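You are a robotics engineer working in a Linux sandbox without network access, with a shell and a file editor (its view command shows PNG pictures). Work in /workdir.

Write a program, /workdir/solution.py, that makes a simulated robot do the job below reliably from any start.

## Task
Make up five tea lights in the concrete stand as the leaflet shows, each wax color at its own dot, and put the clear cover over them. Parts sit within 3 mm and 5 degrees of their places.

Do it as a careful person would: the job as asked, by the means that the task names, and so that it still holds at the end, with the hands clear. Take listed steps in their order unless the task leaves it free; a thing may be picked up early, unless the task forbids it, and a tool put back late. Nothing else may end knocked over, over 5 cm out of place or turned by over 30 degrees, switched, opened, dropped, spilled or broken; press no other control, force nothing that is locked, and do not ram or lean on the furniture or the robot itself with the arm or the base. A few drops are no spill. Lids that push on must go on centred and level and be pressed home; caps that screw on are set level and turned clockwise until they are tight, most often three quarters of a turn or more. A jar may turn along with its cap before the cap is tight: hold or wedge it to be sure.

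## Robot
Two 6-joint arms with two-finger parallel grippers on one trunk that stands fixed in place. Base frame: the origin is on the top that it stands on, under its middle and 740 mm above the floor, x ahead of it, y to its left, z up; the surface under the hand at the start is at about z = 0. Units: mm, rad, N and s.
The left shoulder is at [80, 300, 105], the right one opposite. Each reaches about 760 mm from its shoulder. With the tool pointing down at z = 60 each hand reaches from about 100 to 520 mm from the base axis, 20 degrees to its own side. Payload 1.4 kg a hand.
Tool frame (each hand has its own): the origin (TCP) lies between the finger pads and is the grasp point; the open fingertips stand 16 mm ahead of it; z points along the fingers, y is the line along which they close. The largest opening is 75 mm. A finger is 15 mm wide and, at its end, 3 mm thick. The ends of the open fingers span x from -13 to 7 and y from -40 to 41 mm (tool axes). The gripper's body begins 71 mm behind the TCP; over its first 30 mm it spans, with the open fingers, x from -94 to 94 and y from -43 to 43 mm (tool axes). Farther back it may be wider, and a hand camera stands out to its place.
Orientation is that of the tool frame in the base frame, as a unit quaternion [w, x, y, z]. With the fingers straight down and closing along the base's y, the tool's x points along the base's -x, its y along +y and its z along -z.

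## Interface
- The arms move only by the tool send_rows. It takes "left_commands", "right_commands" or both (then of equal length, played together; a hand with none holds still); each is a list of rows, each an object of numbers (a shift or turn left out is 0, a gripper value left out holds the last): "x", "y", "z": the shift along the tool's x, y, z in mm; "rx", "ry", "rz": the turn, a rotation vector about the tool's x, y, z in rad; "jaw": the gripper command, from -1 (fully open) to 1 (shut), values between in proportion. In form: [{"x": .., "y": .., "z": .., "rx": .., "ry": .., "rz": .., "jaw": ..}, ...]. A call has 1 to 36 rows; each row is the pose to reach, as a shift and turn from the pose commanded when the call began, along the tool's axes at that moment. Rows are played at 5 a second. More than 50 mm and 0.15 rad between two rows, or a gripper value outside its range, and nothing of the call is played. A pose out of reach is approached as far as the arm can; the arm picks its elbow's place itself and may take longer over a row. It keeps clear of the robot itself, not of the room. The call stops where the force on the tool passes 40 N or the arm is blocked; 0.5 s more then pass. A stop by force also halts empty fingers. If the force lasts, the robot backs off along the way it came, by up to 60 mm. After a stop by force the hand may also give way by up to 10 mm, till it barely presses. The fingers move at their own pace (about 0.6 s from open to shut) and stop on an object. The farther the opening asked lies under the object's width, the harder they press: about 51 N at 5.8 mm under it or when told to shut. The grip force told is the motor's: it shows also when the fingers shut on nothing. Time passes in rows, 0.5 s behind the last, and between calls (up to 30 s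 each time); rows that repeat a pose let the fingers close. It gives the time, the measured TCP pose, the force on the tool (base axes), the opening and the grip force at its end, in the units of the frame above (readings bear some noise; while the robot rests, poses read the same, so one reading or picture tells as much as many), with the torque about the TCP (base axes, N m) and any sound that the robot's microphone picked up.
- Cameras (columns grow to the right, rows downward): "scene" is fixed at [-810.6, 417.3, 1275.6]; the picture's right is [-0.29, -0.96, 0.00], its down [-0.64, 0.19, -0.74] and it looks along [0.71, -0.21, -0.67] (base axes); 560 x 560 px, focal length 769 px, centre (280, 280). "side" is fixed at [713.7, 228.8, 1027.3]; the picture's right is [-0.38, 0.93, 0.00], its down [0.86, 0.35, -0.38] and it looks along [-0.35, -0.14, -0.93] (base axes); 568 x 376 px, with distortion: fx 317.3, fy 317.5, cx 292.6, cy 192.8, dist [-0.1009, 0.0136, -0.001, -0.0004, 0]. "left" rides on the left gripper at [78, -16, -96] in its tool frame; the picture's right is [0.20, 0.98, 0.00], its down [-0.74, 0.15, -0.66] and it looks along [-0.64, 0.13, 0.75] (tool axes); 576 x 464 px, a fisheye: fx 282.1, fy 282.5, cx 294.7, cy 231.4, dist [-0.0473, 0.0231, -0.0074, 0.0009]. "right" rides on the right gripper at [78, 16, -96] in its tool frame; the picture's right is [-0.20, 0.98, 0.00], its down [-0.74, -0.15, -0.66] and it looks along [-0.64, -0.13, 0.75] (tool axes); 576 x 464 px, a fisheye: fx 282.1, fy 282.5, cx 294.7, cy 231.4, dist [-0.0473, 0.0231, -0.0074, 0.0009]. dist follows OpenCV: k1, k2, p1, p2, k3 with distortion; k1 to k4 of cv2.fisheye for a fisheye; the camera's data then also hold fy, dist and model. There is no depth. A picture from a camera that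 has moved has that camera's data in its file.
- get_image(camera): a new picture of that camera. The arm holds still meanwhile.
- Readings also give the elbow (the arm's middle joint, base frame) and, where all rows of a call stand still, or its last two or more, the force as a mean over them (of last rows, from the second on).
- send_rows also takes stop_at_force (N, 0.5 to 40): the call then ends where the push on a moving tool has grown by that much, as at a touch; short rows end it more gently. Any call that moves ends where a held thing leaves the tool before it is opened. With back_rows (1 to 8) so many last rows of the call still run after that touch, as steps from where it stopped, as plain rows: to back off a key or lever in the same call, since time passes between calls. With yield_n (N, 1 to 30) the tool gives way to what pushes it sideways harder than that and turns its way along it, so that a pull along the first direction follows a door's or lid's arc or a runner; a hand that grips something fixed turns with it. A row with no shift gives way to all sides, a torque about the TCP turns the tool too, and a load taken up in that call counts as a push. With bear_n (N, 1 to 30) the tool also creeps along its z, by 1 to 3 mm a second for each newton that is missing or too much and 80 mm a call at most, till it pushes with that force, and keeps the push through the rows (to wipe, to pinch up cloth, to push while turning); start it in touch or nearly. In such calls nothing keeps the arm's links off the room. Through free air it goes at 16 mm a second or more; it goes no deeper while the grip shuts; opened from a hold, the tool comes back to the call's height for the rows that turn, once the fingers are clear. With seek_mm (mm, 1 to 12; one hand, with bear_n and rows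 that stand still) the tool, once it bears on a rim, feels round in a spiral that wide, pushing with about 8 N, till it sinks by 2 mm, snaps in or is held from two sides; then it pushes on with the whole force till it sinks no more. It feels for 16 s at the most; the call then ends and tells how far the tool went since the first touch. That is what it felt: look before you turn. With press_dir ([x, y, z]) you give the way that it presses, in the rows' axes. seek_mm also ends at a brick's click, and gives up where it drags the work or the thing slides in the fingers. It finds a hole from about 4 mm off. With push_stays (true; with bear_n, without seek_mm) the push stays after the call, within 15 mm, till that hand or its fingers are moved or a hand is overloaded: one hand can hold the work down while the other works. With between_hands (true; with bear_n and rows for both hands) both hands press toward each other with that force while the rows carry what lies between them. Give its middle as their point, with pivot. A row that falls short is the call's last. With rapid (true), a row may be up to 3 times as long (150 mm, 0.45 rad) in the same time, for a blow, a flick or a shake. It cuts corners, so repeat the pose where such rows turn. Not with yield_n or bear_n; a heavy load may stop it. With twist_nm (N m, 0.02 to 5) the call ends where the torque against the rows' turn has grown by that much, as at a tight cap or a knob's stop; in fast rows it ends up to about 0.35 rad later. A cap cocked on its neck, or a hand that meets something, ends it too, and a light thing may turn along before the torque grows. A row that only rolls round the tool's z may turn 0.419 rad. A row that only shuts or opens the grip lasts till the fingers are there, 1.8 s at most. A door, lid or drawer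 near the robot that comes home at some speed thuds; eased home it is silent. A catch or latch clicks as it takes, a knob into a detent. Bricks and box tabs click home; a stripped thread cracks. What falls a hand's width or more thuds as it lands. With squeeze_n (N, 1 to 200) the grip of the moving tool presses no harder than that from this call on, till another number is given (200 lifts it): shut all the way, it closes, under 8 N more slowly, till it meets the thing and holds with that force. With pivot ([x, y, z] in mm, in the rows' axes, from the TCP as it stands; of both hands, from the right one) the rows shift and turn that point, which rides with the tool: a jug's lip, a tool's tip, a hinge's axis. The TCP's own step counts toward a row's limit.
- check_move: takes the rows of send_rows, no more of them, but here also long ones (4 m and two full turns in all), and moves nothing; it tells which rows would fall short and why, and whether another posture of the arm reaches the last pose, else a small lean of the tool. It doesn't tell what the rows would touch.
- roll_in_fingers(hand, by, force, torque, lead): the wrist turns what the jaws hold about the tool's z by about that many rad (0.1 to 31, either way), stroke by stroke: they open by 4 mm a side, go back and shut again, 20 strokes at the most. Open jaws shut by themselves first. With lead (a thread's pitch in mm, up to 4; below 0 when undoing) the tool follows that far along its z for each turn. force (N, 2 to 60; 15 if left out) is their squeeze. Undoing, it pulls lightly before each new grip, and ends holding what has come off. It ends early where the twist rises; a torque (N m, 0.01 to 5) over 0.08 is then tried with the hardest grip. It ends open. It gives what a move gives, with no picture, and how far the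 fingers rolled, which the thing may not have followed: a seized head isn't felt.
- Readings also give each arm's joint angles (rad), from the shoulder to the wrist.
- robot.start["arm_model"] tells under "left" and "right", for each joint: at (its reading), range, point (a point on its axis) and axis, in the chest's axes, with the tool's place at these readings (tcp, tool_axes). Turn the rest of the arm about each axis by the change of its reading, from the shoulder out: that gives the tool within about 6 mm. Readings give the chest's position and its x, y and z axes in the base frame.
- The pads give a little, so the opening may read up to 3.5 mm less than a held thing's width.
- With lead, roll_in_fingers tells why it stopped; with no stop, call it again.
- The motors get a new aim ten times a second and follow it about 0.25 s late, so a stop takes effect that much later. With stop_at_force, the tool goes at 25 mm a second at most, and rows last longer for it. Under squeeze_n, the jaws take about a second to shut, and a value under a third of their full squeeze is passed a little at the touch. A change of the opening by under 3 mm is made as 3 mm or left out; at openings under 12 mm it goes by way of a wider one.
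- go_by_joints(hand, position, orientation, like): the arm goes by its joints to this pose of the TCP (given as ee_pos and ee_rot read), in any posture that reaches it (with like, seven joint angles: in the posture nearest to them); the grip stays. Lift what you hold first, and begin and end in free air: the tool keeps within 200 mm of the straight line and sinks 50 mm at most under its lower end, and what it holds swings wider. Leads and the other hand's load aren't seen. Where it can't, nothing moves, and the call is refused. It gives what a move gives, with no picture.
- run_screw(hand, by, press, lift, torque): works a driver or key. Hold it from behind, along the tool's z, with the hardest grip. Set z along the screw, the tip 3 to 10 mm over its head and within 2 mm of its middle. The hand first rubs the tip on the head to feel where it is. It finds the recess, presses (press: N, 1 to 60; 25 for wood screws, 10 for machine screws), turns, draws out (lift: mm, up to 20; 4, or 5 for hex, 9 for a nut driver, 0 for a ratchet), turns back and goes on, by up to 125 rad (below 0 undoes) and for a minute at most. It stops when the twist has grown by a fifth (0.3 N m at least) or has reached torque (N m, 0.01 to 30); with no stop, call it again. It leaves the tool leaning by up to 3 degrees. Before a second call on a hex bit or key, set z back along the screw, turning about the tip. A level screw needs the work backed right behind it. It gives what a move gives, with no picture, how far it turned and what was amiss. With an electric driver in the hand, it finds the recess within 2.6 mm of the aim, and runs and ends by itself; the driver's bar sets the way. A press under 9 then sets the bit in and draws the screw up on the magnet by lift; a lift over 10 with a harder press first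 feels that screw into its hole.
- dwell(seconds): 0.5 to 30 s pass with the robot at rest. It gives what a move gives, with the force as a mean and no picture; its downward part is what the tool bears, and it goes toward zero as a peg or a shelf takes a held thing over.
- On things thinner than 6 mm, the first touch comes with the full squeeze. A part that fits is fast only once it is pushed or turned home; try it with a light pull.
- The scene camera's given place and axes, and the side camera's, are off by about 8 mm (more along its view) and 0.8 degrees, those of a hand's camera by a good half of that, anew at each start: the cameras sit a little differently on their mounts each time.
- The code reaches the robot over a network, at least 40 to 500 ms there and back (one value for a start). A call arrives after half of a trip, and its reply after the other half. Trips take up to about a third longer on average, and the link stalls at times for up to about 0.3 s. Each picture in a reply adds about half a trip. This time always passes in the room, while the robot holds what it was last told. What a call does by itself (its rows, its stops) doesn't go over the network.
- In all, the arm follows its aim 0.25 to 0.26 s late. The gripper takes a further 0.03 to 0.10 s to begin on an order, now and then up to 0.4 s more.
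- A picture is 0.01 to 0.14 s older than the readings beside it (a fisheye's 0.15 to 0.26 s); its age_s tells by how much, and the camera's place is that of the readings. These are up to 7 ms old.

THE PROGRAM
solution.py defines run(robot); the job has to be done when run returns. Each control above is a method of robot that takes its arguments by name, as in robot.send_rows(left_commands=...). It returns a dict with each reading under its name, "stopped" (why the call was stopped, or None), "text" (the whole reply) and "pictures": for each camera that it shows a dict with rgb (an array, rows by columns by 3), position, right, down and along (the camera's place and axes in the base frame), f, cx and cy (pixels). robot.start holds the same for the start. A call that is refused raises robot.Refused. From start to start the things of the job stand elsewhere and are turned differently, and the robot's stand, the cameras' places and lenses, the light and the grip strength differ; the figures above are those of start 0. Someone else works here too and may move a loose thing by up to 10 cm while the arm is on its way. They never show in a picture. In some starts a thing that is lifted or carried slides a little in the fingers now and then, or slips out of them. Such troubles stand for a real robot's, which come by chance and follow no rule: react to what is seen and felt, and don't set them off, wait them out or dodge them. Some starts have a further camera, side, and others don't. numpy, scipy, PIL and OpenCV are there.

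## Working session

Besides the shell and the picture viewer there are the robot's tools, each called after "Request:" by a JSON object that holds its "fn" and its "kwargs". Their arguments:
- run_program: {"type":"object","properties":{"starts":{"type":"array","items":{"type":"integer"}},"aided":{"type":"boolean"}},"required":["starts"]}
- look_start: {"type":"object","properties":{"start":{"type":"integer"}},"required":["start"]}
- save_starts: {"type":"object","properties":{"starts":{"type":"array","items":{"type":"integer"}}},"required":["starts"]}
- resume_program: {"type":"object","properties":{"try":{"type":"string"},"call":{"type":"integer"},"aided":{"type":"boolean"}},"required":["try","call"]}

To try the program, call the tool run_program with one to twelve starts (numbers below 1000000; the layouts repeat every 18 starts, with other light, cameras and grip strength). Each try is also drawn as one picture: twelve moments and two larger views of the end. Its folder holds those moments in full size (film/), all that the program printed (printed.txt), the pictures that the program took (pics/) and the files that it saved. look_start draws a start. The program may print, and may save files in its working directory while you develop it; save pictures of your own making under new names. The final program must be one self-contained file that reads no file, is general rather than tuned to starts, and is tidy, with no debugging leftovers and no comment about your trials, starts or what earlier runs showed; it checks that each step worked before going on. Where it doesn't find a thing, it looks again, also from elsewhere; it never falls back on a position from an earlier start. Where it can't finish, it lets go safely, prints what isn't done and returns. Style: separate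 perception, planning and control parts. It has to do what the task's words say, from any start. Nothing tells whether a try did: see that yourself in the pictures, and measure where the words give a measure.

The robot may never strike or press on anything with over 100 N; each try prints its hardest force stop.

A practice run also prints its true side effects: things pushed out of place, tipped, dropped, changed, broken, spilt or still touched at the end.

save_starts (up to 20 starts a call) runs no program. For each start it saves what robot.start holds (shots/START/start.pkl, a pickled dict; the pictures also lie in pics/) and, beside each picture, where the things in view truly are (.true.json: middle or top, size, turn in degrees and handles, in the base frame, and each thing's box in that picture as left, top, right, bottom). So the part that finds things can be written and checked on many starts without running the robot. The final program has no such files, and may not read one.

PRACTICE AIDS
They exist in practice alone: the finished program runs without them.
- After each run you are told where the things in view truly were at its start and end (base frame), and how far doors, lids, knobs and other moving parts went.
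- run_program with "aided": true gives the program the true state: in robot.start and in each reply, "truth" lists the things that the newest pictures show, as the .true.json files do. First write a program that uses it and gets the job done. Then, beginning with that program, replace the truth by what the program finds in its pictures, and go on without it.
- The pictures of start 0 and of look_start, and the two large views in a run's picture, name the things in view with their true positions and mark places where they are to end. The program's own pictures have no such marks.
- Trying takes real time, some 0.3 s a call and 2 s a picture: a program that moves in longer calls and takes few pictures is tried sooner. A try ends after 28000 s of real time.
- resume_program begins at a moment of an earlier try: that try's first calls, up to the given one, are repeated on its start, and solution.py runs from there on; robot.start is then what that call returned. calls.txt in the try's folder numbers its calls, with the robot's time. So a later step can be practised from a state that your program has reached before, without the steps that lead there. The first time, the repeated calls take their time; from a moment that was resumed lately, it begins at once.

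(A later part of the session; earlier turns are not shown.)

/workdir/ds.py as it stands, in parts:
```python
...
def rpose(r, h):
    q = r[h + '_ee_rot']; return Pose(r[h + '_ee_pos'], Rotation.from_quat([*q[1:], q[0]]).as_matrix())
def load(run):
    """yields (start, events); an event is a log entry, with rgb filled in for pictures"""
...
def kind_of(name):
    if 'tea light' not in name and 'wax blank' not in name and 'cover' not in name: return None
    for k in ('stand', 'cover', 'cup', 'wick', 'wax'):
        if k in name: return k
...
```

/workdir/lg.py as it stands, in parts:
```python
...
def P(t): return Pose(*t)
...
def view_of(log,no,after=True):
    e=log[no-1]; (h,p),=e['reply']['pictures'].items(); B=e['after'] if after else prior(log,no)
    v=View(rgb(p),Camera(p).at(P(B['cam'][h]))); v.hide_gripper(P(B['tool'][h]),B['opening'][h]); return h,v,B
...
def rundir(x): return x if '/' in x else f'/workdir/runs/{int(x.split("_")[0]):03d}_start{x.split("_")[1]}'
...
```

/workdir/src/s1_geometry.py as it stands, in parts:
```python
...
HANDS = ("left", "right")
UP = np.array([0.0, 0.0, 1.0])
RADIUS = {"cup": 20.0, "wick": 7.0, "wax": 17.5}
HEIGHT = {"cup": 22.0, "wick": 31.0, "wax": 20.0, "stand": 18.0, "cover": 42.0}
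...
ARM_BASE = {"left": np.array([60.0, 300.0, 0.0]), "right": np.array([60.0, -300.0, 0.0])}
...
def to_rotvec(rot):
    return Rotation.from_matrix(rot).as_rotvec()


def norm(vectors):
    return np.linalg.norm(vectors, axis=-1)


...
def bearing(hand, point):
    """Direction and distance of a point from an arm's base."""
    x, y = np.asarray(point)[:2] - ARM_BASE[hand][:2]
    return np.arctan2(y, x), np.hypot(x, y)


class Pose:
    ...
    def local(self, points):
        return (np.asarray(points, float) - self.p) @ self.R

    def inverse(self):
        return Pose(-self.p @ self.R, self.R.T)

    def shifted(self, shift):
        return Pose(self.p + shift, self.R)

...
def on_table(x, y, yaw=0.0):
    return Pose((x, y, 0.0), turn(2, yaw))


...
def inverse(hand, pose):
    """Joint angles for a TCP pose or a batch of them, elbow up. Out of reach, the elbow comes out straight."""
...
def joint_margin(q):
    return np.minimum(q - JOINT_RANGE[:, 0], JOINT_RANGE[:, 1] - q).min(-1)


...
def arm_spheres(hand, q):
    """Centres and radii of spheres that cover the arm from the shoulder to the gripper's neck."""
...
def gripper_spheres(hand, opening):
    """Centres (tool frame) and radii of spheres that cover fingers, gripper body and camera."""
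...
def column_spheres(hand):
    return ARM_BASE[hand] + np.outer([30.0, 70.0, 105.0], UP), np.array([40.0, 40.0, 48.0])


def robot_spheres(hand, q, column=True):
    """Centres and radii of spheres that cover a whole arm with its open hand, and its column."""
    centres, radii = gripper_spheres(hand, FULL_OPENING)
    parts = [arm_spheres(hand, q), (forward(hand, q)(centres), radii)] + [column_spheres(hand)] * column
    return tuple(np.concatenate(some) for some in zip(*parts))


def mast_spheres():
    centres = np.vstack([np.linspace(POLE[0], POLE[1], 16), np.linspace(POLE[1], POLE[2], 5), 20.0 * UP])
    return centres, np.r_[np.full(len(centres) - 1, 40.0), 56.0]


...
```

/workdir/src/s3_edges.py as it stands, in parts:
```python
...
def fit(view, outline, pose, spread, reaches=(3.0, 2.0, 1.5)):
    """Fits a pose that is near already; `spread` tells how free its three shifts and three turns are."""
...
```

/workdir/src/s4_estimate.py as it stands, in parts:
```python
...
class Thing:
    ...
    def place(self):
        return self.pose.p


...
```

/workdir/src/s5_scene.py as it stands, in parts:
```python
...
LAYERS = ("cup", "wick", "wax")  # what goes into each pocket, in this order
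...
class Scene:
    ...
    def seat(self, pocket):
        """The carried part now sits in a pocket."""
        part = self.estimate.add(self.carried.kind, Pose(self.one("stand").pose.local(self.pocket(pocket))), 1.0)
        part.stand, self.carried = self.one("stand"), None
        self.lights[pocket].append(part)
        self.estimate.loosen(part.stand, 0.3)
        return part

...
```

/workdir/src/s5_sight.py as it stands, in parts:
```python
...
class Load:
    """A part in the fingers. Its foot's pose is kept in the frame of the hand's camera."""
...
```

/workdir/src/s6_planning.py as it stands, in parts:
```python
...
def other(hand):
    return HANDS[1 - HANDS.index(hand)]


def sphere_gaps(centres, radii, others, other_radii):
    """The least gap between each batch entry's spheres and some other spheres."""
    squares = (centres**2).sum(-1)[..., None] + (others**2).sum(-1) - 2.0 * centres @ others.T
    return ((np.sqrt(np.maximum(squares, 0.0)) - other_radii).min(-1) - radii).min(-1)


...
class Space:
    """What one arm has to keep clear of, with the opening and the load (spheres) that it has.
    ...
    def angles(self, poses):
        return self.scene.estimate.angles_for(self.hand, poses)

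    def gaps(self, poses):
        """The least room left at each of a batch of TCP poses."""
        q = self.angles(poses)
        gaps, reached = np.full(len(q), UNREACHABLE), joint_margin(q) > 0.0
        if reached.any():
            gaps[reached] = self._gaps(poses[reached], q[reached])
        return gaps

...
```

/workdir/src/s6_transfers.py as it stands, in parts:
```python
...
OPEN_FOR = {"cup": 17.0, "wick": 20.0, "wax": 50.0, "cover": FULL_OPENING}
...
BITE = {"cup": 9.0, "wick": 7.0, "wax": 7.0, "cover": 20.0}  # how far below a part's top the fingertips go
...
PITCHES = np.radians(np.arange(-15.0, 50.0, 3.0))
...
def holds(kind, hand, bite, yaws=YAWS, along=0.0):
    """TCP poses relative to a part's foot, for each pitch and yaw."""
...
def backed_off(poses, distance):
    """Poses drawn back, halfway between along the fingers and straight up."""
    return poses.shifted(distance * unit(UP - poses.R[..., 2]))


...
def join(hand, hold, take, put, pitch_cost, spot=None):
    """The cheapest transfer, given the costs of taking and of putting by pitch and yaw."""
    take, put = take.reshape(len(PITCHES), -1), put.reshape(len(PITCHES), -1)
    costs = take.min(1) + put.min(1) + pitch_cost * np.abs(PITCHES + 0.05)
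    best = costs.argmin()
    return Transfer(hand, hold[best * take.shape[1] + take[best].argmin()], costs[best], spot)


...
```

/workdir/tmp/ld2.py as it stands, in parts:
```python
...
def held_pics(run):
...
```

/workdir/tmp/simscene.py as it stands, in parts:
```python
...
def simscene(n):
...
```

```bash
cd /workdir && cat src/s4_estimate.py; cat tmp/r2.py tmp/simscene.py; cat tmp/cm1.py tmp/cm2.py | head -90
```

```text
from s3_find import *  # dev
# ======================================================================================
# Perception, part 4: where the hands and the things truly are
# ======================================================================================

# An arm's errors, in this order: joint offsets, sag per N m of weight, play of the base joint, shift and
# tilt of the arm's footing, the camera's seat on the gripper, and joint errors that pass as the arm moves on.
OFFSET, SAG, PLAY, FOOTING, SEAT, PASSING = (slice(*ends) for ends in itertools.pairwise((0, 6, 10, 11, 16, 22, 28)))
DEGREE = np.pi / 180
USUAL_ERRORS = DEGREE * np.r_[0.0, 0.35, -0.55, 0.0, 0.0, 0.0, 0.04, 0.15, 0.63, 0.7, 0.12, 0.0, 0.0, 0.0, 0.0, -1.0, [0.0] * 12]
ERROR_SPREAD = np.r_[DEGREE * np.r_[0.6, 0.5, 0.6, 2.0, 2.0, 2.6, 0.05, 0.08, 0.16, 0.4, 0.04],
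                     9.0, 3.5, 3.0, [0.25 * DEGREE] * 2, [4.5] * 3, [0.35 * DEGREE] * 3,
                     DEGREE * np.r_[0.08, 0.03, 0.03, 0.11, 0.07, 0.06]]


@dataclass(eq=False)
class Thing:
    """A part of the job. Its x, y and yaw are kept by the estimate, counted from the stand if it sits in that."""
    kind: str
    state: np.ndarray
    estimate: object = field(repr=False)
    stand: object = None
    votes: np.ndarray = field(default_factory=lambda: np.zeros(len(HUES)))  # for each wax colour
    hits: float = 0.0  # how well it has been seen; a look from 200 mm counts one
    misses: int = 0  # how many of the latest looks lacked it

    @property
    def states(self):
        return np.r_[self.state, self.stand.state] if self.stand else self.state

    @property
    def lift(self):
        return SEAT_HEIGHT[self.kind] * UP if self.stand else 0.0 * UP

    @property
    def pose(self):
        own = on_table(*self.estimate.mean[self.state]).shifted(self.lift)
        return self.stand.pose @ own if self.stand else own

    @property
    def place(self):
        return self.pose.p


class Estimate:
    """Extended Kalman filter over both arms' errors and the places of things, fed by hand cameras."""

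    def __init__(self, readings, cameras):
        self.mean = np.tile(USUAL_ERRORS, 2)
        self.covariance = np.diag(np.tile(ERROR_SPREAD, 2) ** 2)
        self.errors = {hand: np.arange(len(USUAL_ERRORS)) + k * len(USUAL_ERRORS) for k, hand in enumerate(HANDS)}
        self.lenses = cameras
        self.mounts = {hand: readings[hand].inverse() @ cameras[hand].pose for hand in HANDS}
        self.q = {hand: inverse(hand, readings[hand]) for hand in HANDS}
        self.slack = dict.fromkeys(HANDS, 0.0)

    def follow(self, hand, reading):
        """Takes a new reading of the TCP."""
        q = inverse(hand, reading)
        self.recall(hand, q, np.clip(self.slack[hand] + (q[0] - self.q[hand][0]) / USUAL_ERRORS[PLAY][0], -1.0, 1.0))

    def recall(self, hand, q, slack):
        """Puts the arm in a posture; what was known of the passing errors fades with the change."""
        change = q - self.q[hand]
        self.q[hand], self.slack[hand] = q, slack
        self._fade(hand, np.exp(-np.abs(change) / 0.05 - norm(change) / 0.5))

    def shake(self, hand, sideways):
        """Allows for the joints having been shaken, which leaves the base joint in the middle of its play."""
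        self.slack[hand] *= not sideways
        self._fade(hand, np.full(6, 0.85) if sideways else np.array([0.99, 0.85, 0.85, 0.85, 0.99, 0.99]))

    def _fade(self, hand, kept):
        passing = self.errors[hand][PASSING]
        self.mean[passing] *= kept
        self.covariance[passing] *= kept[:, None]
        self.covariance[:, passing] *= kept
        self.covariance[passing, passing] += (1 - kept**2) * ERROR_SPREAD[PASSING] ** 2

    def _joint_errors(self, hand, q, slack, errors):
        total = errors[..., OFFSET] + errors[..., PASSING] + np.zeros_like(q)
        total[..., 1:5] += errors[..., SAG] * gravity_torques(hand, q)
        total[..., :1] -= errors[..., PLAY] * slack
        return total

    @staticmethod
    def _footing(hand, errors):
        """The pose that takes the arm from where it is said to stand to where it does."""
        shift, tilt = errors[..., FOOTING][..., :3], errors[..., FOOTING][..., 3:]
        axes = turn(0, tilt[..., 0]) @ turn(1, tilt[..., 1])
        return Pose(shift + ARM_BASE[hand] - axes @ ARM_BASE[hand], axes)

    def joints(self, hand):
        q = self.q[hand]
        return q + self._joint_errors(hand, q, self.slack[hand], self.mean[self.errors[hand]])

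    def tool(self, hand):
        return self._footing(hand, self.mean[self.errors[hand]]) @ forward(hand, self.joints(hand))

    def seat(self, hand):
        """The camera's pose in the tool frame."""
        return self.mounts[hand].nudged(self.mean[self.errors[hand][SEAT]])

    def camera(self, hand):
        return self.lenses[hand].at(self.tool(hand) @ self.seat(hand))

    def angles_for(self, hand, pose):
        """What the joints will read when the TCP is truly at the pose, or at each of a batch of poses."""
        errors = self.mean[self.errors[hand]]
        footing = self._footing(hand, errors)
        q = wanted = inverse(hand, Pose(footing.local(pose.p), footing.R.T @ pose.R))
        for _ in range(2):
            q = wanted - self._joint_errors(hand, q, 0.0, errors)
        return q

    def reading_for(self, hand, pose):
        return forward(hand, self.angles_for(hand, pose))

    def add(self, kind, pose, spread=40.0):
        size = len(self.mean)
        self.mean = np.r_[self.mean, pose.p[:2], pose.yaw]
        self.covariance = np.pad(self.covariance, (0, 3))
        thing = Thing(kind, np.arange(size, size + 3), self)
        self.loosen(thing, spread)
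        return thing

    def loosen(self, thing, spread, pose=None):
        """Allows for a thing having moved, to about `pose` if that is given."""
        if pose is not None:
            self.mean[thing.state] = *pose.p[:2], pose.yaw
        self.covariance[thing.state, thing.state] += np.array([spread, spread, spread / 150.0]) ** 2

    def _pixels(self, hand, points, states):
        """Pixels of points for a batch of states: the arm's errors, then the thing's states if they are its points."""
        errors, places = states[:, :len(USUAL_ERRORS)], states[:, len(USUAL_ERRORS):]
        if places.size:
            q = self.q[hand]
            origins, axes = link_frames(hand, q + self._joint_errors(hand, q, self.slack[hand], errors))
            for place in np.split(places, places.shape[1] // 3, 1):
                points = points @ turn(2, place[:, 2]).transpose(0, 2, 1) + place[:, None] * [1, 1, 0]
            footing = self._footing(hand, errors)
            points = ((points - footing.p[:, None]) @ footing.R - origins[-1][:, None]) @ axes[-1]
        mount, seats = self.mounts[hand], errors[:, SEAT]
        local = (points - mount.p - seats[:, None, :3]) @ (Rotation.from_rotvec(seats[:, 3:]).as_matrix() @ mount.R)
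        return self.lenses[hand].pixels(local)

    def doubt(self, hand, thing):
        """By how many pixels a thing may be off the place where the camera expects it (one deviation)."""
        used = np.r_[self.errors[hand], thing.states]
        pixels = self._pixels(hand, thing.lift[None], self.mean[used] + 1e-5 * np.eye(len(used) + 1, len(used), -1))
        slopes = (pixels[1:, 0] - pixels[0, 0]) / 1e-5
        return np.sqrt(np.linalg.eigvalsh(slopes.T @ self.covariance[np.ix_(used, used)] @ slopes)[-1])

    def sight(self, hand, thing, found, blur=0.3, gate=4.5):
        """Takes in the edges of a thing (None: the hand's own fingers) unless they are over `gate` deviations off.

        Each group of edges may be off as a whole by `blur` pixels. Returns whether they were taken in.
        """
        used, points = self.errors[hand], found.outline.points
        if thing is not None:
            used, points = np.r_[used, thing.states], points + thing.lift
        together = found.outline.group[:, None] == found.outline.group
        noise = 0.4**2 * np.eye(len(points)) + blur**2 * together * (1.0 + found.normals @ found.normals.T)
        state = prior = self.mean[used]
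        for _ in range(3):
            pixels = self._pixels(hand, points, state + 1e-5 * np.eye(len(used) + 1, len(used), -1))
            misses = ((found.pixels - pixels) * found.normals).sum(-1)
            slopes = (misses[0] - misses[1:]).T / 1e-5
            surprise = misses[0] - slopes @ (prior - state)
            shared = self.covariance[:, used] @ slopes.T
            gain = np.linalg.solve(slopes @ shared[used] + noise, np.c_[shared.T, surprise]).T
            gain, pull = gain[:-1], gain[-1]
            state = prior + gain[used] @ surprise
        if pull @ slopes @ shared[used] @ pull > gate**2:
            return False
        moved = np.ones(len(self.mean), bool)
        if thing is not None and thing.kind == "cover":  # its faint edges are too easily mistaken to tell of anything else
            moved = np.isin(np.arange(len(self.mean)), thing.state)
        self.mean += moved * (gain @ surprise)
        self.covariance -= (moved | moved[:, None]) * (gain @ shared.T)
        self.covariance = (self.covariance + self.covariance.T) / 2
        return True
from simscene import *
import time
def pl(p): return f'{p.hand[0]}{np.degrees(np.arccos(-p.hold.R[2,2])):.0f}/{p.cost:.1f}{("F" if abs(p.hold.R[2,1])>.1 else "R")+"%d,%d"%tuple(p.spot[:2]) if p.spot is not None else ""}' if p else 'NONE'
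for n in map(int,sys.argv[1:]) if sys.argv[1:] else range(18):
    sc=simscene(n); t=time.time(); print(n,end=' ')
    for lev,kind in enumerate(LAYERS):
        print('|',end='')
        for k,th in enumerate(sorted(sc.of_kind(kind),key=lambda t:norm(t.place-sc.one('stand').place))):
            p=plan_transfer(sc,th,k); print(pl(p),end=' ')
            sc.take(th); sc.seat(k)
    if sc.one('cover'):
        p=plan_cover(sc,sc.one('cover')); print('cover',pl(p),end=' ')
    print(round(time.time()-t))
"""dev: a Scene filled from the layout's true places"""
import sys; sys.path.insert(0,'/workdir')
from lg import *
LAY=pickle.load(open('/workdir/layouts.pkl','rb'))
def simscene(n):
    s=pickle.load(open(f'/workdir/shots/{n}/start.pkl','rb')); est=Estimate({h:rpose(s,h) for h in HANDS},{h:Camera(s['pictures'][h]) for h in HANDS}); sc=Scene(s,est)
    L=LAY[n%18]
    for k,c,x,y,yaw in L['things']:
        if k is None: continue
        t=est.add(k,on_table(x,y,np.radians(yaw)),1.); sc.things.append(t)
    sc.looks+=1; sc.grey_looks+=sc.table&(CELLS[...,1]<520)&(CELLS[...,0]<800)&(CELLS[...,0]>0)
    return sc
from lg import *
import re
D=pickle.load(open('/workdir/runs/019_start3/cm.pkl','rb')); res={}; why=Counter()
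for h,m,A,B,n,text,qo in D:
    A,B=P(A),P(B); g=re.search(r'row (\d+): ([^;]*); short by ([\d.]+) mm and ([\d.]+)',text)
    if not g: why[m,text[:40]]+=1; continue
    why[m,g[2],int(g[1])==n]+=1
    if int(g[1])!=n or 'meet' not in g[2]: continue
    T=B.shifted(unit(A.p-B.p)*float(g[3])); q=inverse(h,T)
    arm,ar=arm_spheres(h,q); gc,gr=gripper_spheres(h,75.); gc=T(gc); al,alr=np.vstack([arm,gc]),np.r_[ar,gr]
    comp=dict(col=sphere_gaps(gc,gr,*column_spheres(h)),colarm=sphere_gaps(arm[11:],ar[11:],*column_spheres(h)),own=sphere_gaps(gc,gr,arm[:8],ar[:8]),mast=sphere_gaps(al,alr,*mast_spheres()),oth=sphere_gaps(al,alr,*robot_spheres(other(h),qo)))
    k=min(comp,key=comp.get); res.setdefault((m,k),[]).append(comp[k])
for k,v in why.items(): print(k,v)
for k,v in sorted(res.items()): print(k,len(v),np.percentile(v,[0,10,50,90,97,100]).round())
from lg import *
import re
D=pickle.load(open('/workdir/runs/019_start3/cm.pkl','rb')); rows=[]
for h,m,A,B,n,text,qo in D:
    A,B=P(A),P(B); g=re.search(r'row (\d+): ([^;]*); short by ([\d.]+) mm and ([\d.]+)',text)
    if not g or int(g[1])!=n or 'meet' not in g[2]: continue
    T=B.shifted(unit(A.p-B.p)*float(g[3])); q=inverse(h,T)
    arm,ar=arm_spheres(h,q); gc,gr=gripper_spheres(h,75.); gc=T(gc); al,alr=np.vstack([arm,gc]),np.r_[ar,gr]
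    col=sphere_gaps(np.vstack([gc,arm[11:]]),np.r_[gr,ar[11:]],*column_spheres(h)); own=sphere_gaps(gc,gr,arm[:8],ar[:8]); mast=sphere_gaps(al,alr,*mast_spheres())
    if mast>7: rows.append((col,own,h,bearing(h,T.p)[1],T.p[2],np.degrees(np.arccos(-T.R[2,2])),q))
R=np.array([r[:2] for r in rows])
for a,b in ((20,10),(25,10),(25,15),(30,15),(30,20),(35,20),(35,30)): print(a,b,'unexplained',((R[:,0]>a)&(R[:,1]>b)).sum(),'of',len(R),'wasted',np.median(np.maximum(a-R[:,0],b-R[:,1])).round())
for r in sorted(rows,key=lambda r:-min(r[0]-25,r[1]-15))[:12]: print(np.round(r[:2]),r[2],np.round(r[3:6]),r[6])
```

```bash
cd /workdir && diff <(sed -n '/def _gaps/,/^def sweep/p' bak/c8/s6_planning.py 2>/dev/null || sed -n '/def _gaps/,/^def sweep/p' bak/c8/src/s6_planning.py) <(sed -n '/def _gaps/,/^def sweep/p' src/s6_planning.py); cat > tmp/sg1.py <<'E'
from simscene import *
for n in (12,13,17):
    sc=simscene(n)
    for th in sc.things:
        if th.kind not in RADIUS: continue
        for h in HANDS:
            if bearing(h,th.place)[1]>230: continue
            hold=holds(th.kind,h,BITE[th.kind]); sp=Space(sc,h,OPEN_FOR[th.kind],without=[th],ahead=True)
            res=[]
            for d in (0,15,32):
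                poses=backed_off(hold.shifted(th.place),d); q=sp.angles(poses); arm,ar=arm_spheres(h,q); g=sp.centres@poses.R.transpose(0,2,1)+poses.p[:,None]
                own=(norm(g[:,:,None]-arm[:,None,:8])-ar[:8]-sp.radii[:,None]).min((1,2)); c=np.concatenate([arm,g],1); r=np.r_[ar,sp.radii]
                col=sphere_gaps(c[:,11:],r[11:],*column_spheres(h)); pl=sphere_gaps(g,sp.radii,ARM_BASE[h][None],np.array([75.]))
                mast=sphere_gaps(c,r,*mast_spheres())
                res.append([own,col,pl,mast,joint_margin(q)*100,sp.gaps(poses)])
            res=np.min(res,0); ok=res[4]>0; sc_=np.where(ok,np.min([res[0],res[1]-8,res[2]-8],0),-99); b=np.argsort(-sc_)[:3]
            print(n,th.kind,th.place[:2].round(),h,round(bearing(h,th.place)[1]),[ (res[:,i].round().astype(int).tolist(),round(np.degrees(PITCHES[i//30])),i%30*12) for i in b])
E
cd tmp && python3 sg1.py
```

```text
10,13c10,14
<         own = norm(gripper[:, :, None] - arm[:, None, :8]) - arm_radii[:8] - self.radii[:, None]
<         return np.min([(np.min(gaps, 0) - self.radii).min(1), fixture_gaps(self.scene.leaflet, centres, radii),
<                        sphere_gaps(centres, radii, *self.other_arm) - 22.0, own.min((1, 2)),
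<                        sphere_gaps(gripper, self.radii, *column_spheres(self.hand)) - 3.0], 0)
---
>         own_arm = (norm(gripper[:, :, None] - arm[:, None, :8]) - arm_radii[:8] - self.radii[:, None]).min((1, 2))
>         own_base = np.minimum(sphere_gaps(centres[:, 11:], radii[11:], *column_spheres(self.hand)),
>                               sphere_gaps(gripper, self.radii, ARM_BASE[self.hand][None], np.array([75.0])))
>         itself = np.min([own_arm, own_base - 8.0, sphere_gaps(centres, radii, *self.other_arm)], 0) - SELF_GAP
>         return np.min([(np.min(gaps, 0) - self.radii).min(1), fixture_gaps(self.scene.leaflet, centres, radii), itself], 0)
12 cup [236. 308.] left 176 [([101, 110, 104, 235, 36, 12], -15, np.int64(288)), ([103, 108, 103, 235, 38, 12], -12, np.int64(288)), ([105, 106, 103, 235, 39, 12], -9, np.int64(288))]
12 cup [273. 376.] left 226 [([144, 157, 150, 243, 38, 12], -15, np.int64(300)), ([144, 155, 150, 243, 40, 12], -12, np.int64(300)), ([144, 154, 150, 243, 41, 12], -9, np.int64(300))]
12 wick [186. 128.] left 213 [([122, 129, 126, 106, 39, 24], 0, np.int64(0)), ([121, 131, 125, 111, 37, 23], -3, np.int64(0)), ([120, 133, 125, 117, 34, 22], -6, np.int64(0))]
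12 wick [ 89. 175.] left 128 [([43, 43, 43, 114, 29, 13], -3, np.int64(324)), ([42, 46, 43, 114, 28, 13], -6, np.int64(324)), ([42, 49, 42, 113, 26, 12], -9, np.int64(324))]
12 wax [184. 221.] left 147 [([44, 59, 53, 196, 27, 12], -15, np.int64(0)), ([43, 55, 53, 192, 30, 12], -12, np.int64(0)), ([43, 50, 53, 188, 32, 12], -9, np.int64(0))]
12 wax [136. 258.] left 87 [([12, -1, -2, 185, 27, -32], 12, np.int64(0)), ([10, -2, -2, 188, 28, -32], 9, np.int64(0)), ([4, -2, -3, 193, 27, -33], 0, np.int64(0))]
13 cup [228. 282.] left 169 [([99, 101, 96, 229, 37, 12], -15, np.int64(276)), ([99, 99, 96, 232, 38, 12], -12, np.int64(276)), ([99, 98, 96, 233, 39, 12], -9, np.int64(276))]
13 cup [154. 464.] left 189 [([108, 122, 116, 252, 36, 12], -15, np.int64(348)), ([110, 121, 116, 251, 37, 12], -12, np.int64(348)), ([112, 120, 115, 249, 39, 12], -9, np.int64(348))]
13 wick [187. 154.] left 194 [([99, 107, 106, 130, 36, 23], -3, np.int64(0)), ([99, 110, 106, 135, 33, 23], -6, np.int64(0)), ([99, 113, 106, 140, 31, 23], -9, np.int64(0))]
13 wax [160. 288.] left 101 [([11, 10, 9, 212, 29, -21], -6, np.int64(24)), ([11, 13, 9, 217, 27, -21], -9, np.int64(24)), ([11, 17, 9, 223, 26, -21], -12, np.int64(24))]
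17 wick [215. 220.] left 174 [([91, 89, 88, 170, 39, 23], 3, np.int64(24)), ([90, 91, 87, 176, 37, 24], 0, np.int64(24)), ([89, 93, 87, 182, 35, 23], -3, np.int64(24))]
17 wax [174. 149.] left 189 [([84, 93, 92, 132, 37, 12], -6, np.int64(348)), ([84, 97, 92, 135, 34, 12], -9, np.int64(348)), ([85, 101, 92, 139, 31, 12], -12, np.int64(348))]
17 wax [204. 286.] left 145 [([55, 50, 48, 212, 38, 13], 0, np.int64(36)), ([56, 48, 49, 206, 40, 12], 3, np.int64(36)), ([54, 53, 48, 219, 37, 12], -3, np.int64(36))]
17 wick [ 13. 153.] left 154 [([73, 68, 68, 16, 36, 11], 3, np.int64(300)), ([72, 70, 68, 14, 34, 9], 0, np.int64(300)), ([71, 72, 68, 13, 32, 8], -3, np.int64(300))]
```

```bash
cd /workdir && ls runs | tr '\n' ' '; echo; cat lg.py; cat > tmp/sg2.py <<'E'
from lg import *
import glob
for d in sorted(glob.glob('/workdir/runs/01[0-7]_start*')):
    try: s,log=pickle.load(open(d+'/rec.pkl','rb'))
    except Exception: continue
    best={}
    for i,c in enumerate(log):
        if c['name']!='send_rows': continue
        for h in HANDS:
            if h+'_commands' not in c['args']: continue
            T=rpose(c['reply'],h); q=inverse(h,T); arm,ar=arm_spheres(h,q); gc,gr=gripper_spheres(h,c['reply'][h+'_opening']); gc=T(gc)
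            col=sphere_gaps(np.vstack([gc,arm[11:]]),np.r_[gr,ar[11:]],*column_spheres(h)); own=sphere_gaps(gc,gr,arm[:8],ar[:8])
            o=other(h); oth=sphere_gaps(np.vstack([gc,arm]),np.r_[gr,ar],*robot_spheres(o,inverse(o,rpose(c['reply'],o))))
            for k,v in (('col',col),('own',own),('oth',oth)):
                if v<30 and v<best.get(k,(99,))[0]: best[k]=(round(v),i+1,h[0],T.p.round().astype(int).tolist(),c['tag'][-22:])
    if best: print(d[-11:],best)
E
cd tmp && python3 sg2.py
```

```text
002_start2 003_start2 004_start2 004_start9 005_start2 006_start2 007_start2 007_start9 008_start9 010_start0 010_start11 010_start16 010_start17 010_start22 010_start3 010_start31 010_start5 011_start13 011_start2 011_start3 011_start9 012_start2 012_start9 013_start13 013_start16 013_start2 013_start3 013_start5 013_start9 014_start0 014_start11 014_start12 014_start3 015_start18 015_start29 016_start24 016_start36 016_start47 017_start54 017_start55 017_start56 017_start57 017_start58 017_start59 017_start60 017_start61 017_start62 017_start63 017_start64 017_start65 018_start62 019_start3 
"""lg.py run [first last] : prints the log of a dev run ; lg.py run -p no... : pictures with beliefs"""
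from ds import *
from s9_job import *
def P(t): return Pose(*t)
def short(tag): return '/'.join(t for t in tag.split('/') if t not in ('play','shoot','<lambda>','fill','bring','find_all','stage','advance','fetch','deliver','move','travel','look'))
def near(T,kind,p,col=None):
    c=[t for t in T if kind_of(t['name'])==kind]
    return min(c,key=lambda t:norm(np.array(t['centre'][:2])-p[:2])) if c else None
def show(run,a=0,b=10**9,only=None):
    s,log=load(run)
    for e in log[max(a-1,0):b]:
        r=e['reply']; B=e.get('after')
        if only and only not in e['tag']: continue
        if e['name']=='send_rows':
            h='left' if 'left_commands' in e['args'] else 'right'; rows=e['args'][h+'_commands']; T=P(B['tool'][h])
            print(e['no'],h[0],short(e['tag']),len(rows),np.array([rows[-1][k] for k in 'xyz']).round(1),'tcp',T.p.round(1),f"p{np.degrees(np.arccos(-T.R[2,2])):.0f} op {r[h+'_opening']} g {r[h+'_gripper_force']}",'F',r[h+'_wrist_force'],r['stopped'] or '')
        else: print(e['no'],'   PIC' if e['name']=='get_image' else e['name'],short(e['tag']))
def prior(log,no):
    return next(e['after'] for e in log[no-2::-1] if 'after' in e)
def view_of(log,no,after=True):
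    e=log[no-1]; (h,p),=e['reply']['pictures'].items(); B=e['after'] if after else prior(log,no)
    v=View(rgb(p),Camera(p).at(P(B['cam'][h]))); v.hide_gripper(P(B['tool'][h]),B['opening'][h]); return h,v,B
def pic(log,no,sc=1.,box=None,marks=True):
    h,v,B=view_of(log,no); im=cv2.resize(v.raw[...,::-1],None,fx=sc,fy=sc,interpolation=cv2.INTER_CUBIC); eye=v.camera.pose.p
    items=[(k,on_table(*x),(0,0,255) if m else (0,255,0)) for k,c,x,hi,m in B['things']]
    items+=[(k,P(T),(0,0,255) if m else (255,255,0)) for k,T,x,hi,m in B.get('seated',[]) if k!='wick']
    if B['load']: items.append((B['load'][0],v.camera.pose@P(B['load'][1]),(0,255,255)))
    for k,T,col in items if marks else []:
        o=stand_outline(T.local(eye),B['filled']) if k=='stand' else lines(np.roll(rectangle(OUTLINE,42),1,0),rectangle(OUTLINE,42),0,4.) if k=='cover' else part_outline(k,T.local(eye))
        pts=T(o.points); pts=pts[v.camera.pose.local(pts)[:,2]>0]
        for q in v.camera.project(pts): cv2.circle(im,tuple(np.round((q+.5)*sc-.5).astype(int)),0 if sc<2 else 1,col,-1)
    if box: im=im[int(box[1]*sc):int(box[3]*sc),int(box[0]*sc):int(box[2]*sc)].copy()
    cv2.putText(im,f"{no} {short(log[no-1]['tag'])}",(3,14),0,.45,(0,255,255)); return im
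def sheet(ims,cols,out='/workdir/tmp/m.png'):
    ims=list(ims)
    while len(ims)%cols: ims.append(ims[0]*0)
    cv2.imwrite(out,np.vstack([np.hstack(ims[i:i+cols]) for i in range(0,len(ims),cols)]))
def rundir(x): return x if '/' in x else f'/workdir/runs/{int(x.split("_")[0]):03d}_start{x.split("_")[1]}'
if __name__=='__main__':
    a=sys.argv[1:]; run=rundir(a[0])
    if len(a)>1 and a[1] in('-p','-z','-Z'):
        s,log=load(run); z=a[1]; nos=[int(n) for n in a[2:]]
        sheet([pic(log,n,*{'-p':(1.,None),'-z':(1.6,(120,70,480,330)),'-Z':(3.,(210,130,390,290))}[z]) for n in nos],min(3,len(nos)))
    elif len(a)>1 and not a[1].isdigit(): show(run,only=a[1])
    else: show(run,*map(int,a[1:]))
def moves(run):
    """true moves of things between the pictures that show them"""
    s,log=load(run); known=[]
    for no,r in [(0,s)]+[(e['no'],e['reply']) for e in log]:
        for t in r.get('truth',[]):
            k=kind_of(t['name']); c=np.array(t['centre'])
            if not k: continue
            if not any(n==t['name'] and norm(c-p)<2.5 for n,p in known):
                known.append((t['name'],c))
                if c[2]<HEIGHT[k]/2+1.5 and no: yield no,t
011_start13 {'own': (29, 98, 'l', [226, 279, 46], 'ick/line_up/glide/play'), 'col': (25, 592, 'l', [162, 284, 44], 'ick/line_up/glide/play')}
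/011_start2 {'oth': (-2, 357, 'l', [153, -106, 75], 'ck/line_up/settle/play')}
/011_start3 {'own': (10, 218, 'l', [174, 304, 54], 'ick/line_up/glide/play'), 'col': (18, 223, 'l', [176, 303, 41], 'ck/line_up/settle/play')}
013_start13 {'own': (19, 69, 'l', [228, 297, 42], 'ine_up/glide/move/play'), 'col': (25, 229, 'l', [162, 284, 42], 'ine_up/glide/move/play')}
/013_start2 {'oth': (26, 171, 'l', [168, -118, 77], '/rise/travel/move/play')}
/013_start3 {'own': (11, 144, 'l', [176, 303, 42], 'g/pick/grasp/grip/play'), 'col': (20, 144, 'l', [176, 303, 42], 'g/pick/grasp/grip/play')}
/013_start5 {'own': (23, 158, 'l', [227, 254, 42], 'ine_up/glide/move/play'), 'col': (26, 162, 'l', [226, 254, 28], 'g/pick/grasp/grip/play')}
/014_start0 {'col': (22, 995, 'r', [237, -192, 59], 'recover/grip/play')}
014_start12 {'own': (7, 255, 'l', [92, 168, 42], 'ine_up/glide/move/play'), 'col': (12, 341, 'l', [135, 260, 28], 'ine_up/glide/move/play')}
/014_start3 {'own': (11, 174, 'l', [176, 304, 42], 'h/pick/grasp/grip/play'), 'col': (19, 172, 'l', [176, 303, 41], 'ine_up/glide/move/play')}
017_start54 {'oth': (25, 58, 'l', [301, -38, 76], 'in/go/travel/move/play')}
017_start55 {'col': (26, 187, 'r', [-53, -110, 64], 'hdraw/travel/move/play')}
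017_start56 {'own': (23, 304, 'l', [216, 243, 41], 'ine_up/glide/move/play'), 'oth': (22, 409, 'l', [167, -119, 83], 'hdraw/travel/move/play')}
017_start57 {'own': (10, 178, 'l', [177, 304, 42], 'h/pick/grasp/grip/play'), 'col': (19, 176, 'l', [177, 303, 42], 'ine_up/glide/move/play')}
017_start59 {'own': (23, 262, 'l', [226, 254, 40], 'ine_up/glide/move/play'), 'col': (27, 264, 'l', [227, 253, 29], 'ine_up/glide/move/play')}
017_start61 {'own': (11, 342, 'l', [124, 162, 45], 'ine_up/glide/move/play'), 'col': (22, 346, 'l', [124, 161, 32], 'h/pick/grasp/grip/play')}
017_start62 {'col': (21, 141, 'l', [-42, 108, 65], 'hdraw/travel/move/play')}
017_start64 {'own': (25, 211, 'l', [142, 201, 41], 'h/pick/grasp/grip/play'), 'col': (28, 211, 'l', [142, 201, 41], 'h/pick/grasp/grip/play')}
```

```bash
cd /workdir && cat tmp/ld2.py tmp/ld3.py tmp/st1.py tmp/lf1.py ds.py tmp/ed.py; python3 - <<'E'
from lg import *
s,log=load(rundir('17_60'))
for e in log[::-1]:
    if e['reply'].get('truth'):
        for t in e['reply']['truth'][:30]: print({k:v for k,v in t.items() if k!='box'})
        break
E
```

```text
"""held parts: true tilt against fitted"""
from lg import *
def held_pics(run):
    s,log=load(run); seq=[]; 
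    for e in log:
        B=e.get('after')
        if e['name']!='get_image' or not B: continue
        if B['load'] and B['load'][0]!='cover' and 'survey' not in e['tag']:
            (h,p),=e['reply']['pictures'].items(); foot=P(B['cam'][h])@P(B['load'][1]); k=B['load'][0]
            c=[t for t in e['reply'].get('truth',[]) if kind_of(t['name'])==k and norm(np.array(t['centre'])-foot(HEIGHT[k]/2*UP))<25]
            if 'take_up' in e['tag'] and seq: yield seq; seq=[]
            seq.append((log,e['no'],h,k,c[0] if c else None))
    if seq: yield seq
if __name__=='__main__':
  for run in sorted(glob.glob('/workdir/runs/017_*')):
    out=[]
    for seq in held_pics(run):
        k=seq[0][3]; t=[str(c['tilt']) if c else '?' for *_,c in seq]
        out.append(f"{k[:2]}{seq[0][1]}:{','.join(t)}") if any(x!='?' and int(x)>2 for x in t) else out.append(k[:2])
    print(run[-2:],' '.join(out))
from ld2 import *
ims=[]
for run,no in [('17_54',57),('17_55',134),('17_55',156),('17_56',165),('17_57',80),('17_60',72),('17_61',165),('17_62',107),('17_64',103),('17_65',173),('17_63',111),('17_59',93)]:
    s,log=load(rundir(run)); h,v,B=view_of(log,no); T=v.camera.pose@P(B['load'][1]); c=v.camera.project(T(14*UP))
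    im=cv2.resize(v.raw[...,::-1],None,fx=2.5,fy=2.5,interpolation=cv2.INTER_CUBIC)
    for z,r in((21.5,20.5),(0.5,19.5)):
        for q in v.camera.project(T(circle(z*UP,r,0).points)): cv2.circle(im,tuple(np.round((q+.5)*2.5-.5).astype(int)),1,(0,255,255),-1)
    x,y=(c*2.5).astype(int); im=im[y-190:y+190,x-190:x+190].copy(); cv2.putText(im,f'{run}#{no}',(3,14),0,.5,(0,255,255)); ims.append(im)
sheet(ims,4)
"""stand discovery in each shot of the first survey"""
from lg import *
def shots_of(run):
    s,log=load(rundir(run)); est=Estimate({h:rpose(s,h) for h in HANDS},{h:Camera(s['pictures'][h]) for h in HANDS}); sc=Scene(s,est); shots=[]; nos=[]
    for e in log[:48]:
        if 'tag' in e and 'survey' not in e['tag'] and '10_' not in run: break
        if e['name']=='send_rows':
            for h in HANDS: est.follow(h,rpose(e['reply'],h))
        for h,p in e['reply']['pictures'].items(): shots.append(sc.shot(h,rgb(p),75)); nos.append(e['no'])
    return s,log,sc,shots,nos
if __name__=='__main__':
  for run in sys.argv[1:]:
    s,log,sc,shots,nos=shots_of(run); T=[t for t in truths(s,log[:nos[-1]]) if kind_of(t['name'])=='stand'][0]; S=on_table(*T['centre'][:2],np.radians(T['yaw'])); out=[]
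    for shot,no in zip(shots,nos):
        pose,score=stand_place(shot.view)
        if score>.5:
            v,f=sc.match(shot.view,'stand',pose,14.)
            if f: out.append(f"#{no} {score:.2f} {v} sup{f.support:.2f} seen{f.seen:.2f} e{sc._ends_there(shot.view,f.pose):.2f} {S.local(f.pose.p)[:2].round().astype(int)}")
    print(run,'; '.join(out))
from st1 import *
import time
for run in sys.argv[1:]:
    s,log=load(rundir(run)); T=[t for t in truths(s,log) if t['name']=='leaflet']
    if not T: print(run,'no truth'); continue
    T=on_table(*T[0]['centre'][:2],np.radians(T[0]['yaw']))
    Scene.shot0=Scene.shot
    s,log,sc,shots,nos=shots_of(run); first=sc.leaflet; sc.survey(shots); views=[]
    for shot,no in zip(sc.replay(shots),nos):
        views.append(sc._masked(log[no-1]['reply']['pictures'][shot.hand],shot.hand,75.))
    st=sc.one('stand'); S=[t for t in truths(s,log[:50]) if kind_of(t['name'])=='stand'][0]; d=np.r_[st.place[:2]-S['centre'][:2],0]
    t=time.time(); sc.place_leaflet(views)
    f=lambda L,d:np.r_[T.local(L.p-d)[:2],np.degrees(wrap(L.yaw-T.yaw))].round()
    print(run,f(first,d),f(sc.leaflet,d),d[:2].round(),round(time.time()-t,1))
"""dev: dataset loader for recorded runs"""
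import sys, pickle, glob, json, os
sys.path.insert(0, '/workdir/src')
import numpy as np, cv2
np.set_printoptions(precision=2, suppress=True, linewidth=190)
from scipy.spatial.transform import Rotation
from s1_geometry import *
def rpose(r, h):
    q = r[h + '_ee_rot']; return Pose(r[h + '_ee_pos'], Rotation.from_quat([*q[1:], q[0]]).as_matrix())
def load(run):
    """yields (start, events); an event is a log entry, with rgb filled in for pictures"""
    start, log = pickle.load(open(f'{run}/rec.pkl', 'rb'))
    files = sorted((f for f in glob.glob(f'{run}/pics/*.png') if int(os.path.basename(f).split('_')[0]) > 0), key=lambda f: int(os.path.basename(f).split('_')[0]))
    shots = [(c, p) for e in log for c, p in e['reply'].get('pictures', {}).items()]
    files = files[len(files) - len(shots):] if len(files) > len(shots) else files
    for i, e in enumerate(log): e['no'] = i + 1
    for (c, p), f in zip(shots, files):
        assert f.endswith(c + '.png'), (c, f); p['file'] = f
    return start, log
def rgb(p):
    if 'rgb' not in p: p['rgb'] = cv2.imread(p['file'])[..., ::-1].copy()
    return p
def kind_of(name):
    if 'tea light' not in name and 'wax blank' not in name and 'cover' not in name: return None
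    for k in ('stand', 'cover', 'cup', 'wick', 'wax'):
        if k in name: return k
def truths(start, log):
    out = {}
    for r in [start] + [e['reply'] for e in log]:
        for t in r.get('truth', []): out[(t['name'], tuple(t['centre']))] = t
    return list(out.values())
SURVEYS = sorted(glob.glob('/workdir/runs/010_start*'))
def sub(f,a,b):
    f='/workdir/src/'+[n for n in __import__('os').listdir('/workdir/src') if n.startswith(f) and n.endswith('.py')][0]
    t=open(f).read(); assert t.count(a)==1,(f,a,t.count(a)); open(f,'w').write(t.replace(a,b))
{'name': 'concrete tea light stand', 'centre': [410.0, -30.0, 9.0], 'size': [252.0, 58.0, 18.0], 'yaw': 173.0, 'tilt': 0, 'foot_top_z': [0.0, 18.0]}
{'name': 'tea light cup', 'centre': [315.0, -19.0, 21.0], 'size': [41.0, 41.0, 22.0], 'yaw': -137.0, 'tilt': 0, 'foot_top_z': [10.0, 32.0]}
{'name': 'tea light cup', 'centre': [409.0, -30.0, 21.0], 'size': [41.0, 41.0, 22.0], 'yaw': 124.0, 'tilt': 0, 'foot_top_z': [10.0, 32.0]}
{'name': 'tea light cup', 'centre': [362.0, -24.0, 21.0], 'size': [41.0, 41.0, 22.0], 'yaw': 84.0, 'tilt': 0, 'foot_top_z': [10.0, 32.0]}
{'name': 'tea light cup', 'centre': [504.0, -38.0, 26.0], 'size': [41.0, 41.0, 22.0], 'yaw': -112.0, 'tilt': 18, 'foot_top_z': [7.0, 45.0]}
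{'name': 'tea light cup', 'centre': [457.0, -36.0, 21.0], 'size': [41.0, 41.0, 22.0], 'yaw': 130.0, 'tilt': 0, 'foot_top_z': [10.0, 32.0]}
{'name': 'tea light wick', 'centre': [380.0, 154.0, 16.0], 'size': [14.0, 14.0, 31.0], 'yaw': -35.0, 'tilt': 0, 'foot_top_z': [0.0, 31.0]}
{'name': 'tea light wick', 'centre': [524.0, -113.0, 16.0], 'size': [14.0, 14.0, 31.0], 'yaw': -154.0, 'tilt': 0, 'foot_top_z': [0.0, 31.0]}
{'name': 'tea light wick', 'centre': [261.0, -177.0, 16.0], 'size': [14.0, 14.0, 31.0], 'yaw': -126.0, 'tilt': 0, 'foot_top_z': [0.0, 31.0]}
{'name': 'tea light wick', 'centre': [167.0, -46.0, 16.0], 'size': [14.0, 14.0, 31.0], 'yaw': 47.0, 'tilt': 0, 'foot_top_z': [0.0, 31.0]}
{'name': 'tea light wick', 'centre': [271.0, -132.0, 16.0], 'size': [14.0, 14.0, 31.0], 'yaw': 95.0, 'tilt': 0, 'foot_top_z': [0.0, 31.0]}
{'name': 'pink wax blank', 'centre': [239.0, -7.0, 10.0], 'size': [36.0, 36.0, 20.0], 'yaw': -64.0, 'tilt': 0, 'foot_top_z': [0.0, 20.0]}
{'name': 'yellow wax blank', 'centre': [200.0, -147.0, 10.0], 'size': [36.0, 36.0, 20.0], 'yaw': 173.0, 'tilt': 0, 'foot_top_z': [0.0, 20.0]}
{'name': 'green wax blank', 'centre': [112.0, -68.0, 10.0], 'size': [36.0, 36.0, 20.0], 'yaw': -132.0, 'tilt': 0, 'foot_top_z': [0.0, 20.0]}
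{'name': 'blue wax blank', 'centre': [299.0, 111.0, 10.0], 'size': [36.0, 36.0, 20.0], 'yaw': -158.0, 'tilt': 0, 'foot_top_z': [0.0, 20.0]}
{'name': 'purple wax blank', 'centre': [372.0, 75.0, 10.0], 'size': [36.0, 36.0, 20.0], 'yaw': -33.0, 'tilt': 0, 'foot_top_z': [0.0, 20.0]}
```

```bash
cd /workdir/tmp && cat > fin.py <<'E'
"""fin.py run : last true state of each part, in the stand's frame"""
from lg import *
def final(run):
    s,log=load(run); last=None; parts={}
    for e in log:
        T=e['reply'].get('truth',[]); S=[t for t in T if kind_of(t['name'])=='stand']
        if S: last=on_table(*S[0]['centre'][:2],np.radians(S[0]['yaw']))
        B=e.get('after')
        for t in T if last is not None and B and not B['load'] else []:
            k=kind_of(t['name']); l=last.local(t['centre'])
            if k in RADIUS and abs(l[1])<15 and abs(l[0])<120 and l[2]>15: parts.setdefault((k,int(round(l[0]/48))),[]).append((t['tilt'],t['centre'][2]))
    return parts
if __name__=='__main__':
  for run in sorted(glob.glob(f'/workdir/runs/{int(sys.argv[1]):03d}_*')):
    p=final(run); print(run[-3:],' | '.join(' '.join('>'.join(str(x) for x,_ in itertools.groupby(a for a,b in v)) for (k,i),v in sorted(p.items()) if k==kind) for kind in LAYERS))
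E
python3 fin.py 17; cat > ld4.py <<'E'
from ld2 import *
R={}
for run in sorted(glob.glob('/workdir/runs/017_*')):
    for seq in held_pics(run):
        row=[]
        for log,no,h,k,c in seq:
            if c is None: continue
            _,v,B=view_of(log,no); L=Load(k,P(B['load'][1])); seat=P(B['tool'][h]).inverse()@P(B['cam'][h])
            f=L.fit(v,seat,4.,.15); a,b=seat@L.seen,seat@f.pose; d=b.p-a.p; top=b(HEIGHT[k]*UP)-a(HEIGHT[k]*UP); sw=np.degrees(to_rotvec(b.R@a.R.T)[1])
            row.append((no,c['tilt'],f.seen,f.support,*d,sw,*top))
        if row: R.setdefault(k,[]).append((run[-2:],np.array(row)))
pickle.dump(R,open('ld4.pkl','wb'))
for k,v in R.items():
    A=np.vstack([r for _,r in v]); print(k,len(v),len(A))
    for i,n in enumerate('no tilt seen sup fx fy fz swing tx ty tz'.split()):
        if i: print('  ',n,np.percentile(A[:,i],[0,1,5,25,50,75,95,99,100]).round(2))
E
python3 ld4.py
```

```text
t54 0 0 0 0 |  | 
t55 0 |  | 
t56 0 0 0 0 0 | 0 4>1>0 0 0 0 | 0 0 0 0 0
t57 0 0 0 0 0 | 0 0 0 0 0 | 0 0 0 0 0
t58 0 0 0 0 0 | 0 0 0 0 0 | 0 0 0 0 0
t59 0 0 0 0 0 | 0 0 0 0 0 | 0 0 0 0 0
t60 17>18 0 0 0 0 |  | 
t61 0 0 0 0 0 | 0 0 0 2>0 0 | 0 0 0 0 0
t62 0 0 0 |  | 
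t63 0 0 0 0 0 | 0 0 0 0 0 | 0 0 0 0 0
t64 0 0 0 0 0 | 0 0 0 0 0 | 0 0 0 0 0
t65 0 12 0 0 0 | 0 0 | 
cup 77 342
   tilt [ 0.    0.    0.    1.    2.    3.    9.   50.36 62.  ]
   seen [0.52 0.55 0.6  0.62 0.65 0.68 0.7  0.7  0.8 ]
   sup [0.19 0.57 0.67 0.78 0.85 0.92 1.   1.   1.  ]
   fx [-6.26 -4.21 -2.6  -0.46  0.48  1.45  3.21  3.78  4.04]
   fy [-0.53 -0.3  -0.22 -0.04  0.04  0.11  0.23  0.35  0.61]
   fz [-4.32 -3.7  -2.62 -1.08 -0.35  0.48  3.31  5.82  7.29]
   swing [-14.06 -10.11  -6.76  -0.38   0.83   2.13   4.69   7.6   10.08]
   tx [-8.43 -4.78 -2.7  -0.28  0.44  0.98  2.47  4.5   6.23]
   ty [-0.65 -0.41 -0.29 -0.05  0.06  0.15  0.35  0.49  0.83]
   tz [-4.16 -3.9  -2.7  -1.17 -0.45  0.52  3.4   5.68  7.21]
wick 39 249
   tilt [0. 0. 0. 0. 0. 1. 3. 7. 7.]
   seen [0.62 0.62 0.62 0.81 0.95 1.   1.   1.   1.  ]
   sup [0.18 0.29 0.39 0.59 0.78 1.   1.   1.   1.  ]
   fx [-3.35 -2.96 -1.17 -0.28  0.07  0.87  2.64  4.23  5.12]
   fy [-0.54 -0.37 -0.19 -0.06  0.02  0.08  0.17  0.23  0.32]
   fz [-4.32 -3.7  -2.92 -0.92 -0.07  0.8   4.37  5.47  6.4 ]
   swing [-18.8  -14.77 -12.88  -5.95   0.8    2.39   9.57  22.66  24.71]
   tx [-13.26 -10.83  -4.93  -1.3    0.04   3.68   7.91   9.23  11.35]
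   ty [-0.55 -0.37 -0.21 -0.07  0.02  0.09  0.2   0.27  0.31]
   tz [-5.7  -3.47 -2.14 -0.8  -0.04  0.86  4.83  6.79  7.5 ]
wax 44 256
   tilt [0. 0. 0. 0. 0. 0. 1. 1. 3.]
   seen [0.71 0.75 0.81 0.83 0.83 0.85 0.95 1.   1.  ]
   sup [0.1  0.31 0.55 0.76 1.   1.   1.   1.   1.  ]
   fx [-6.53 -5.56 -3.23 -0.13  0.29  0.47  0.95  3.53  5.33]
   fy [-0.44 -0.23 -0.13 -0.06  0.    0.08  0.41  0.6   0.63]
   fz [-2.35 -1.77 -1.17 -0.13  0.26  1.09  4.45  6.24  7.1 ]
   swing [-14.55 -11.96  -2.41   1.01   1.43   2.65   7.98  14.06  16.01]
   tx [-8.02 -6.53 -4.88 -1.4  -0.3   0.01  0.73  7.54 11.59]
   ty [-0.46 -0.32 -0.14 -0.03  0.02  0.11  0.46  0.66  0.72]
   tz [-2.16 -1.6  -0.86 -0.14  0.23  1.06  4.55  6.39  7.66]
```

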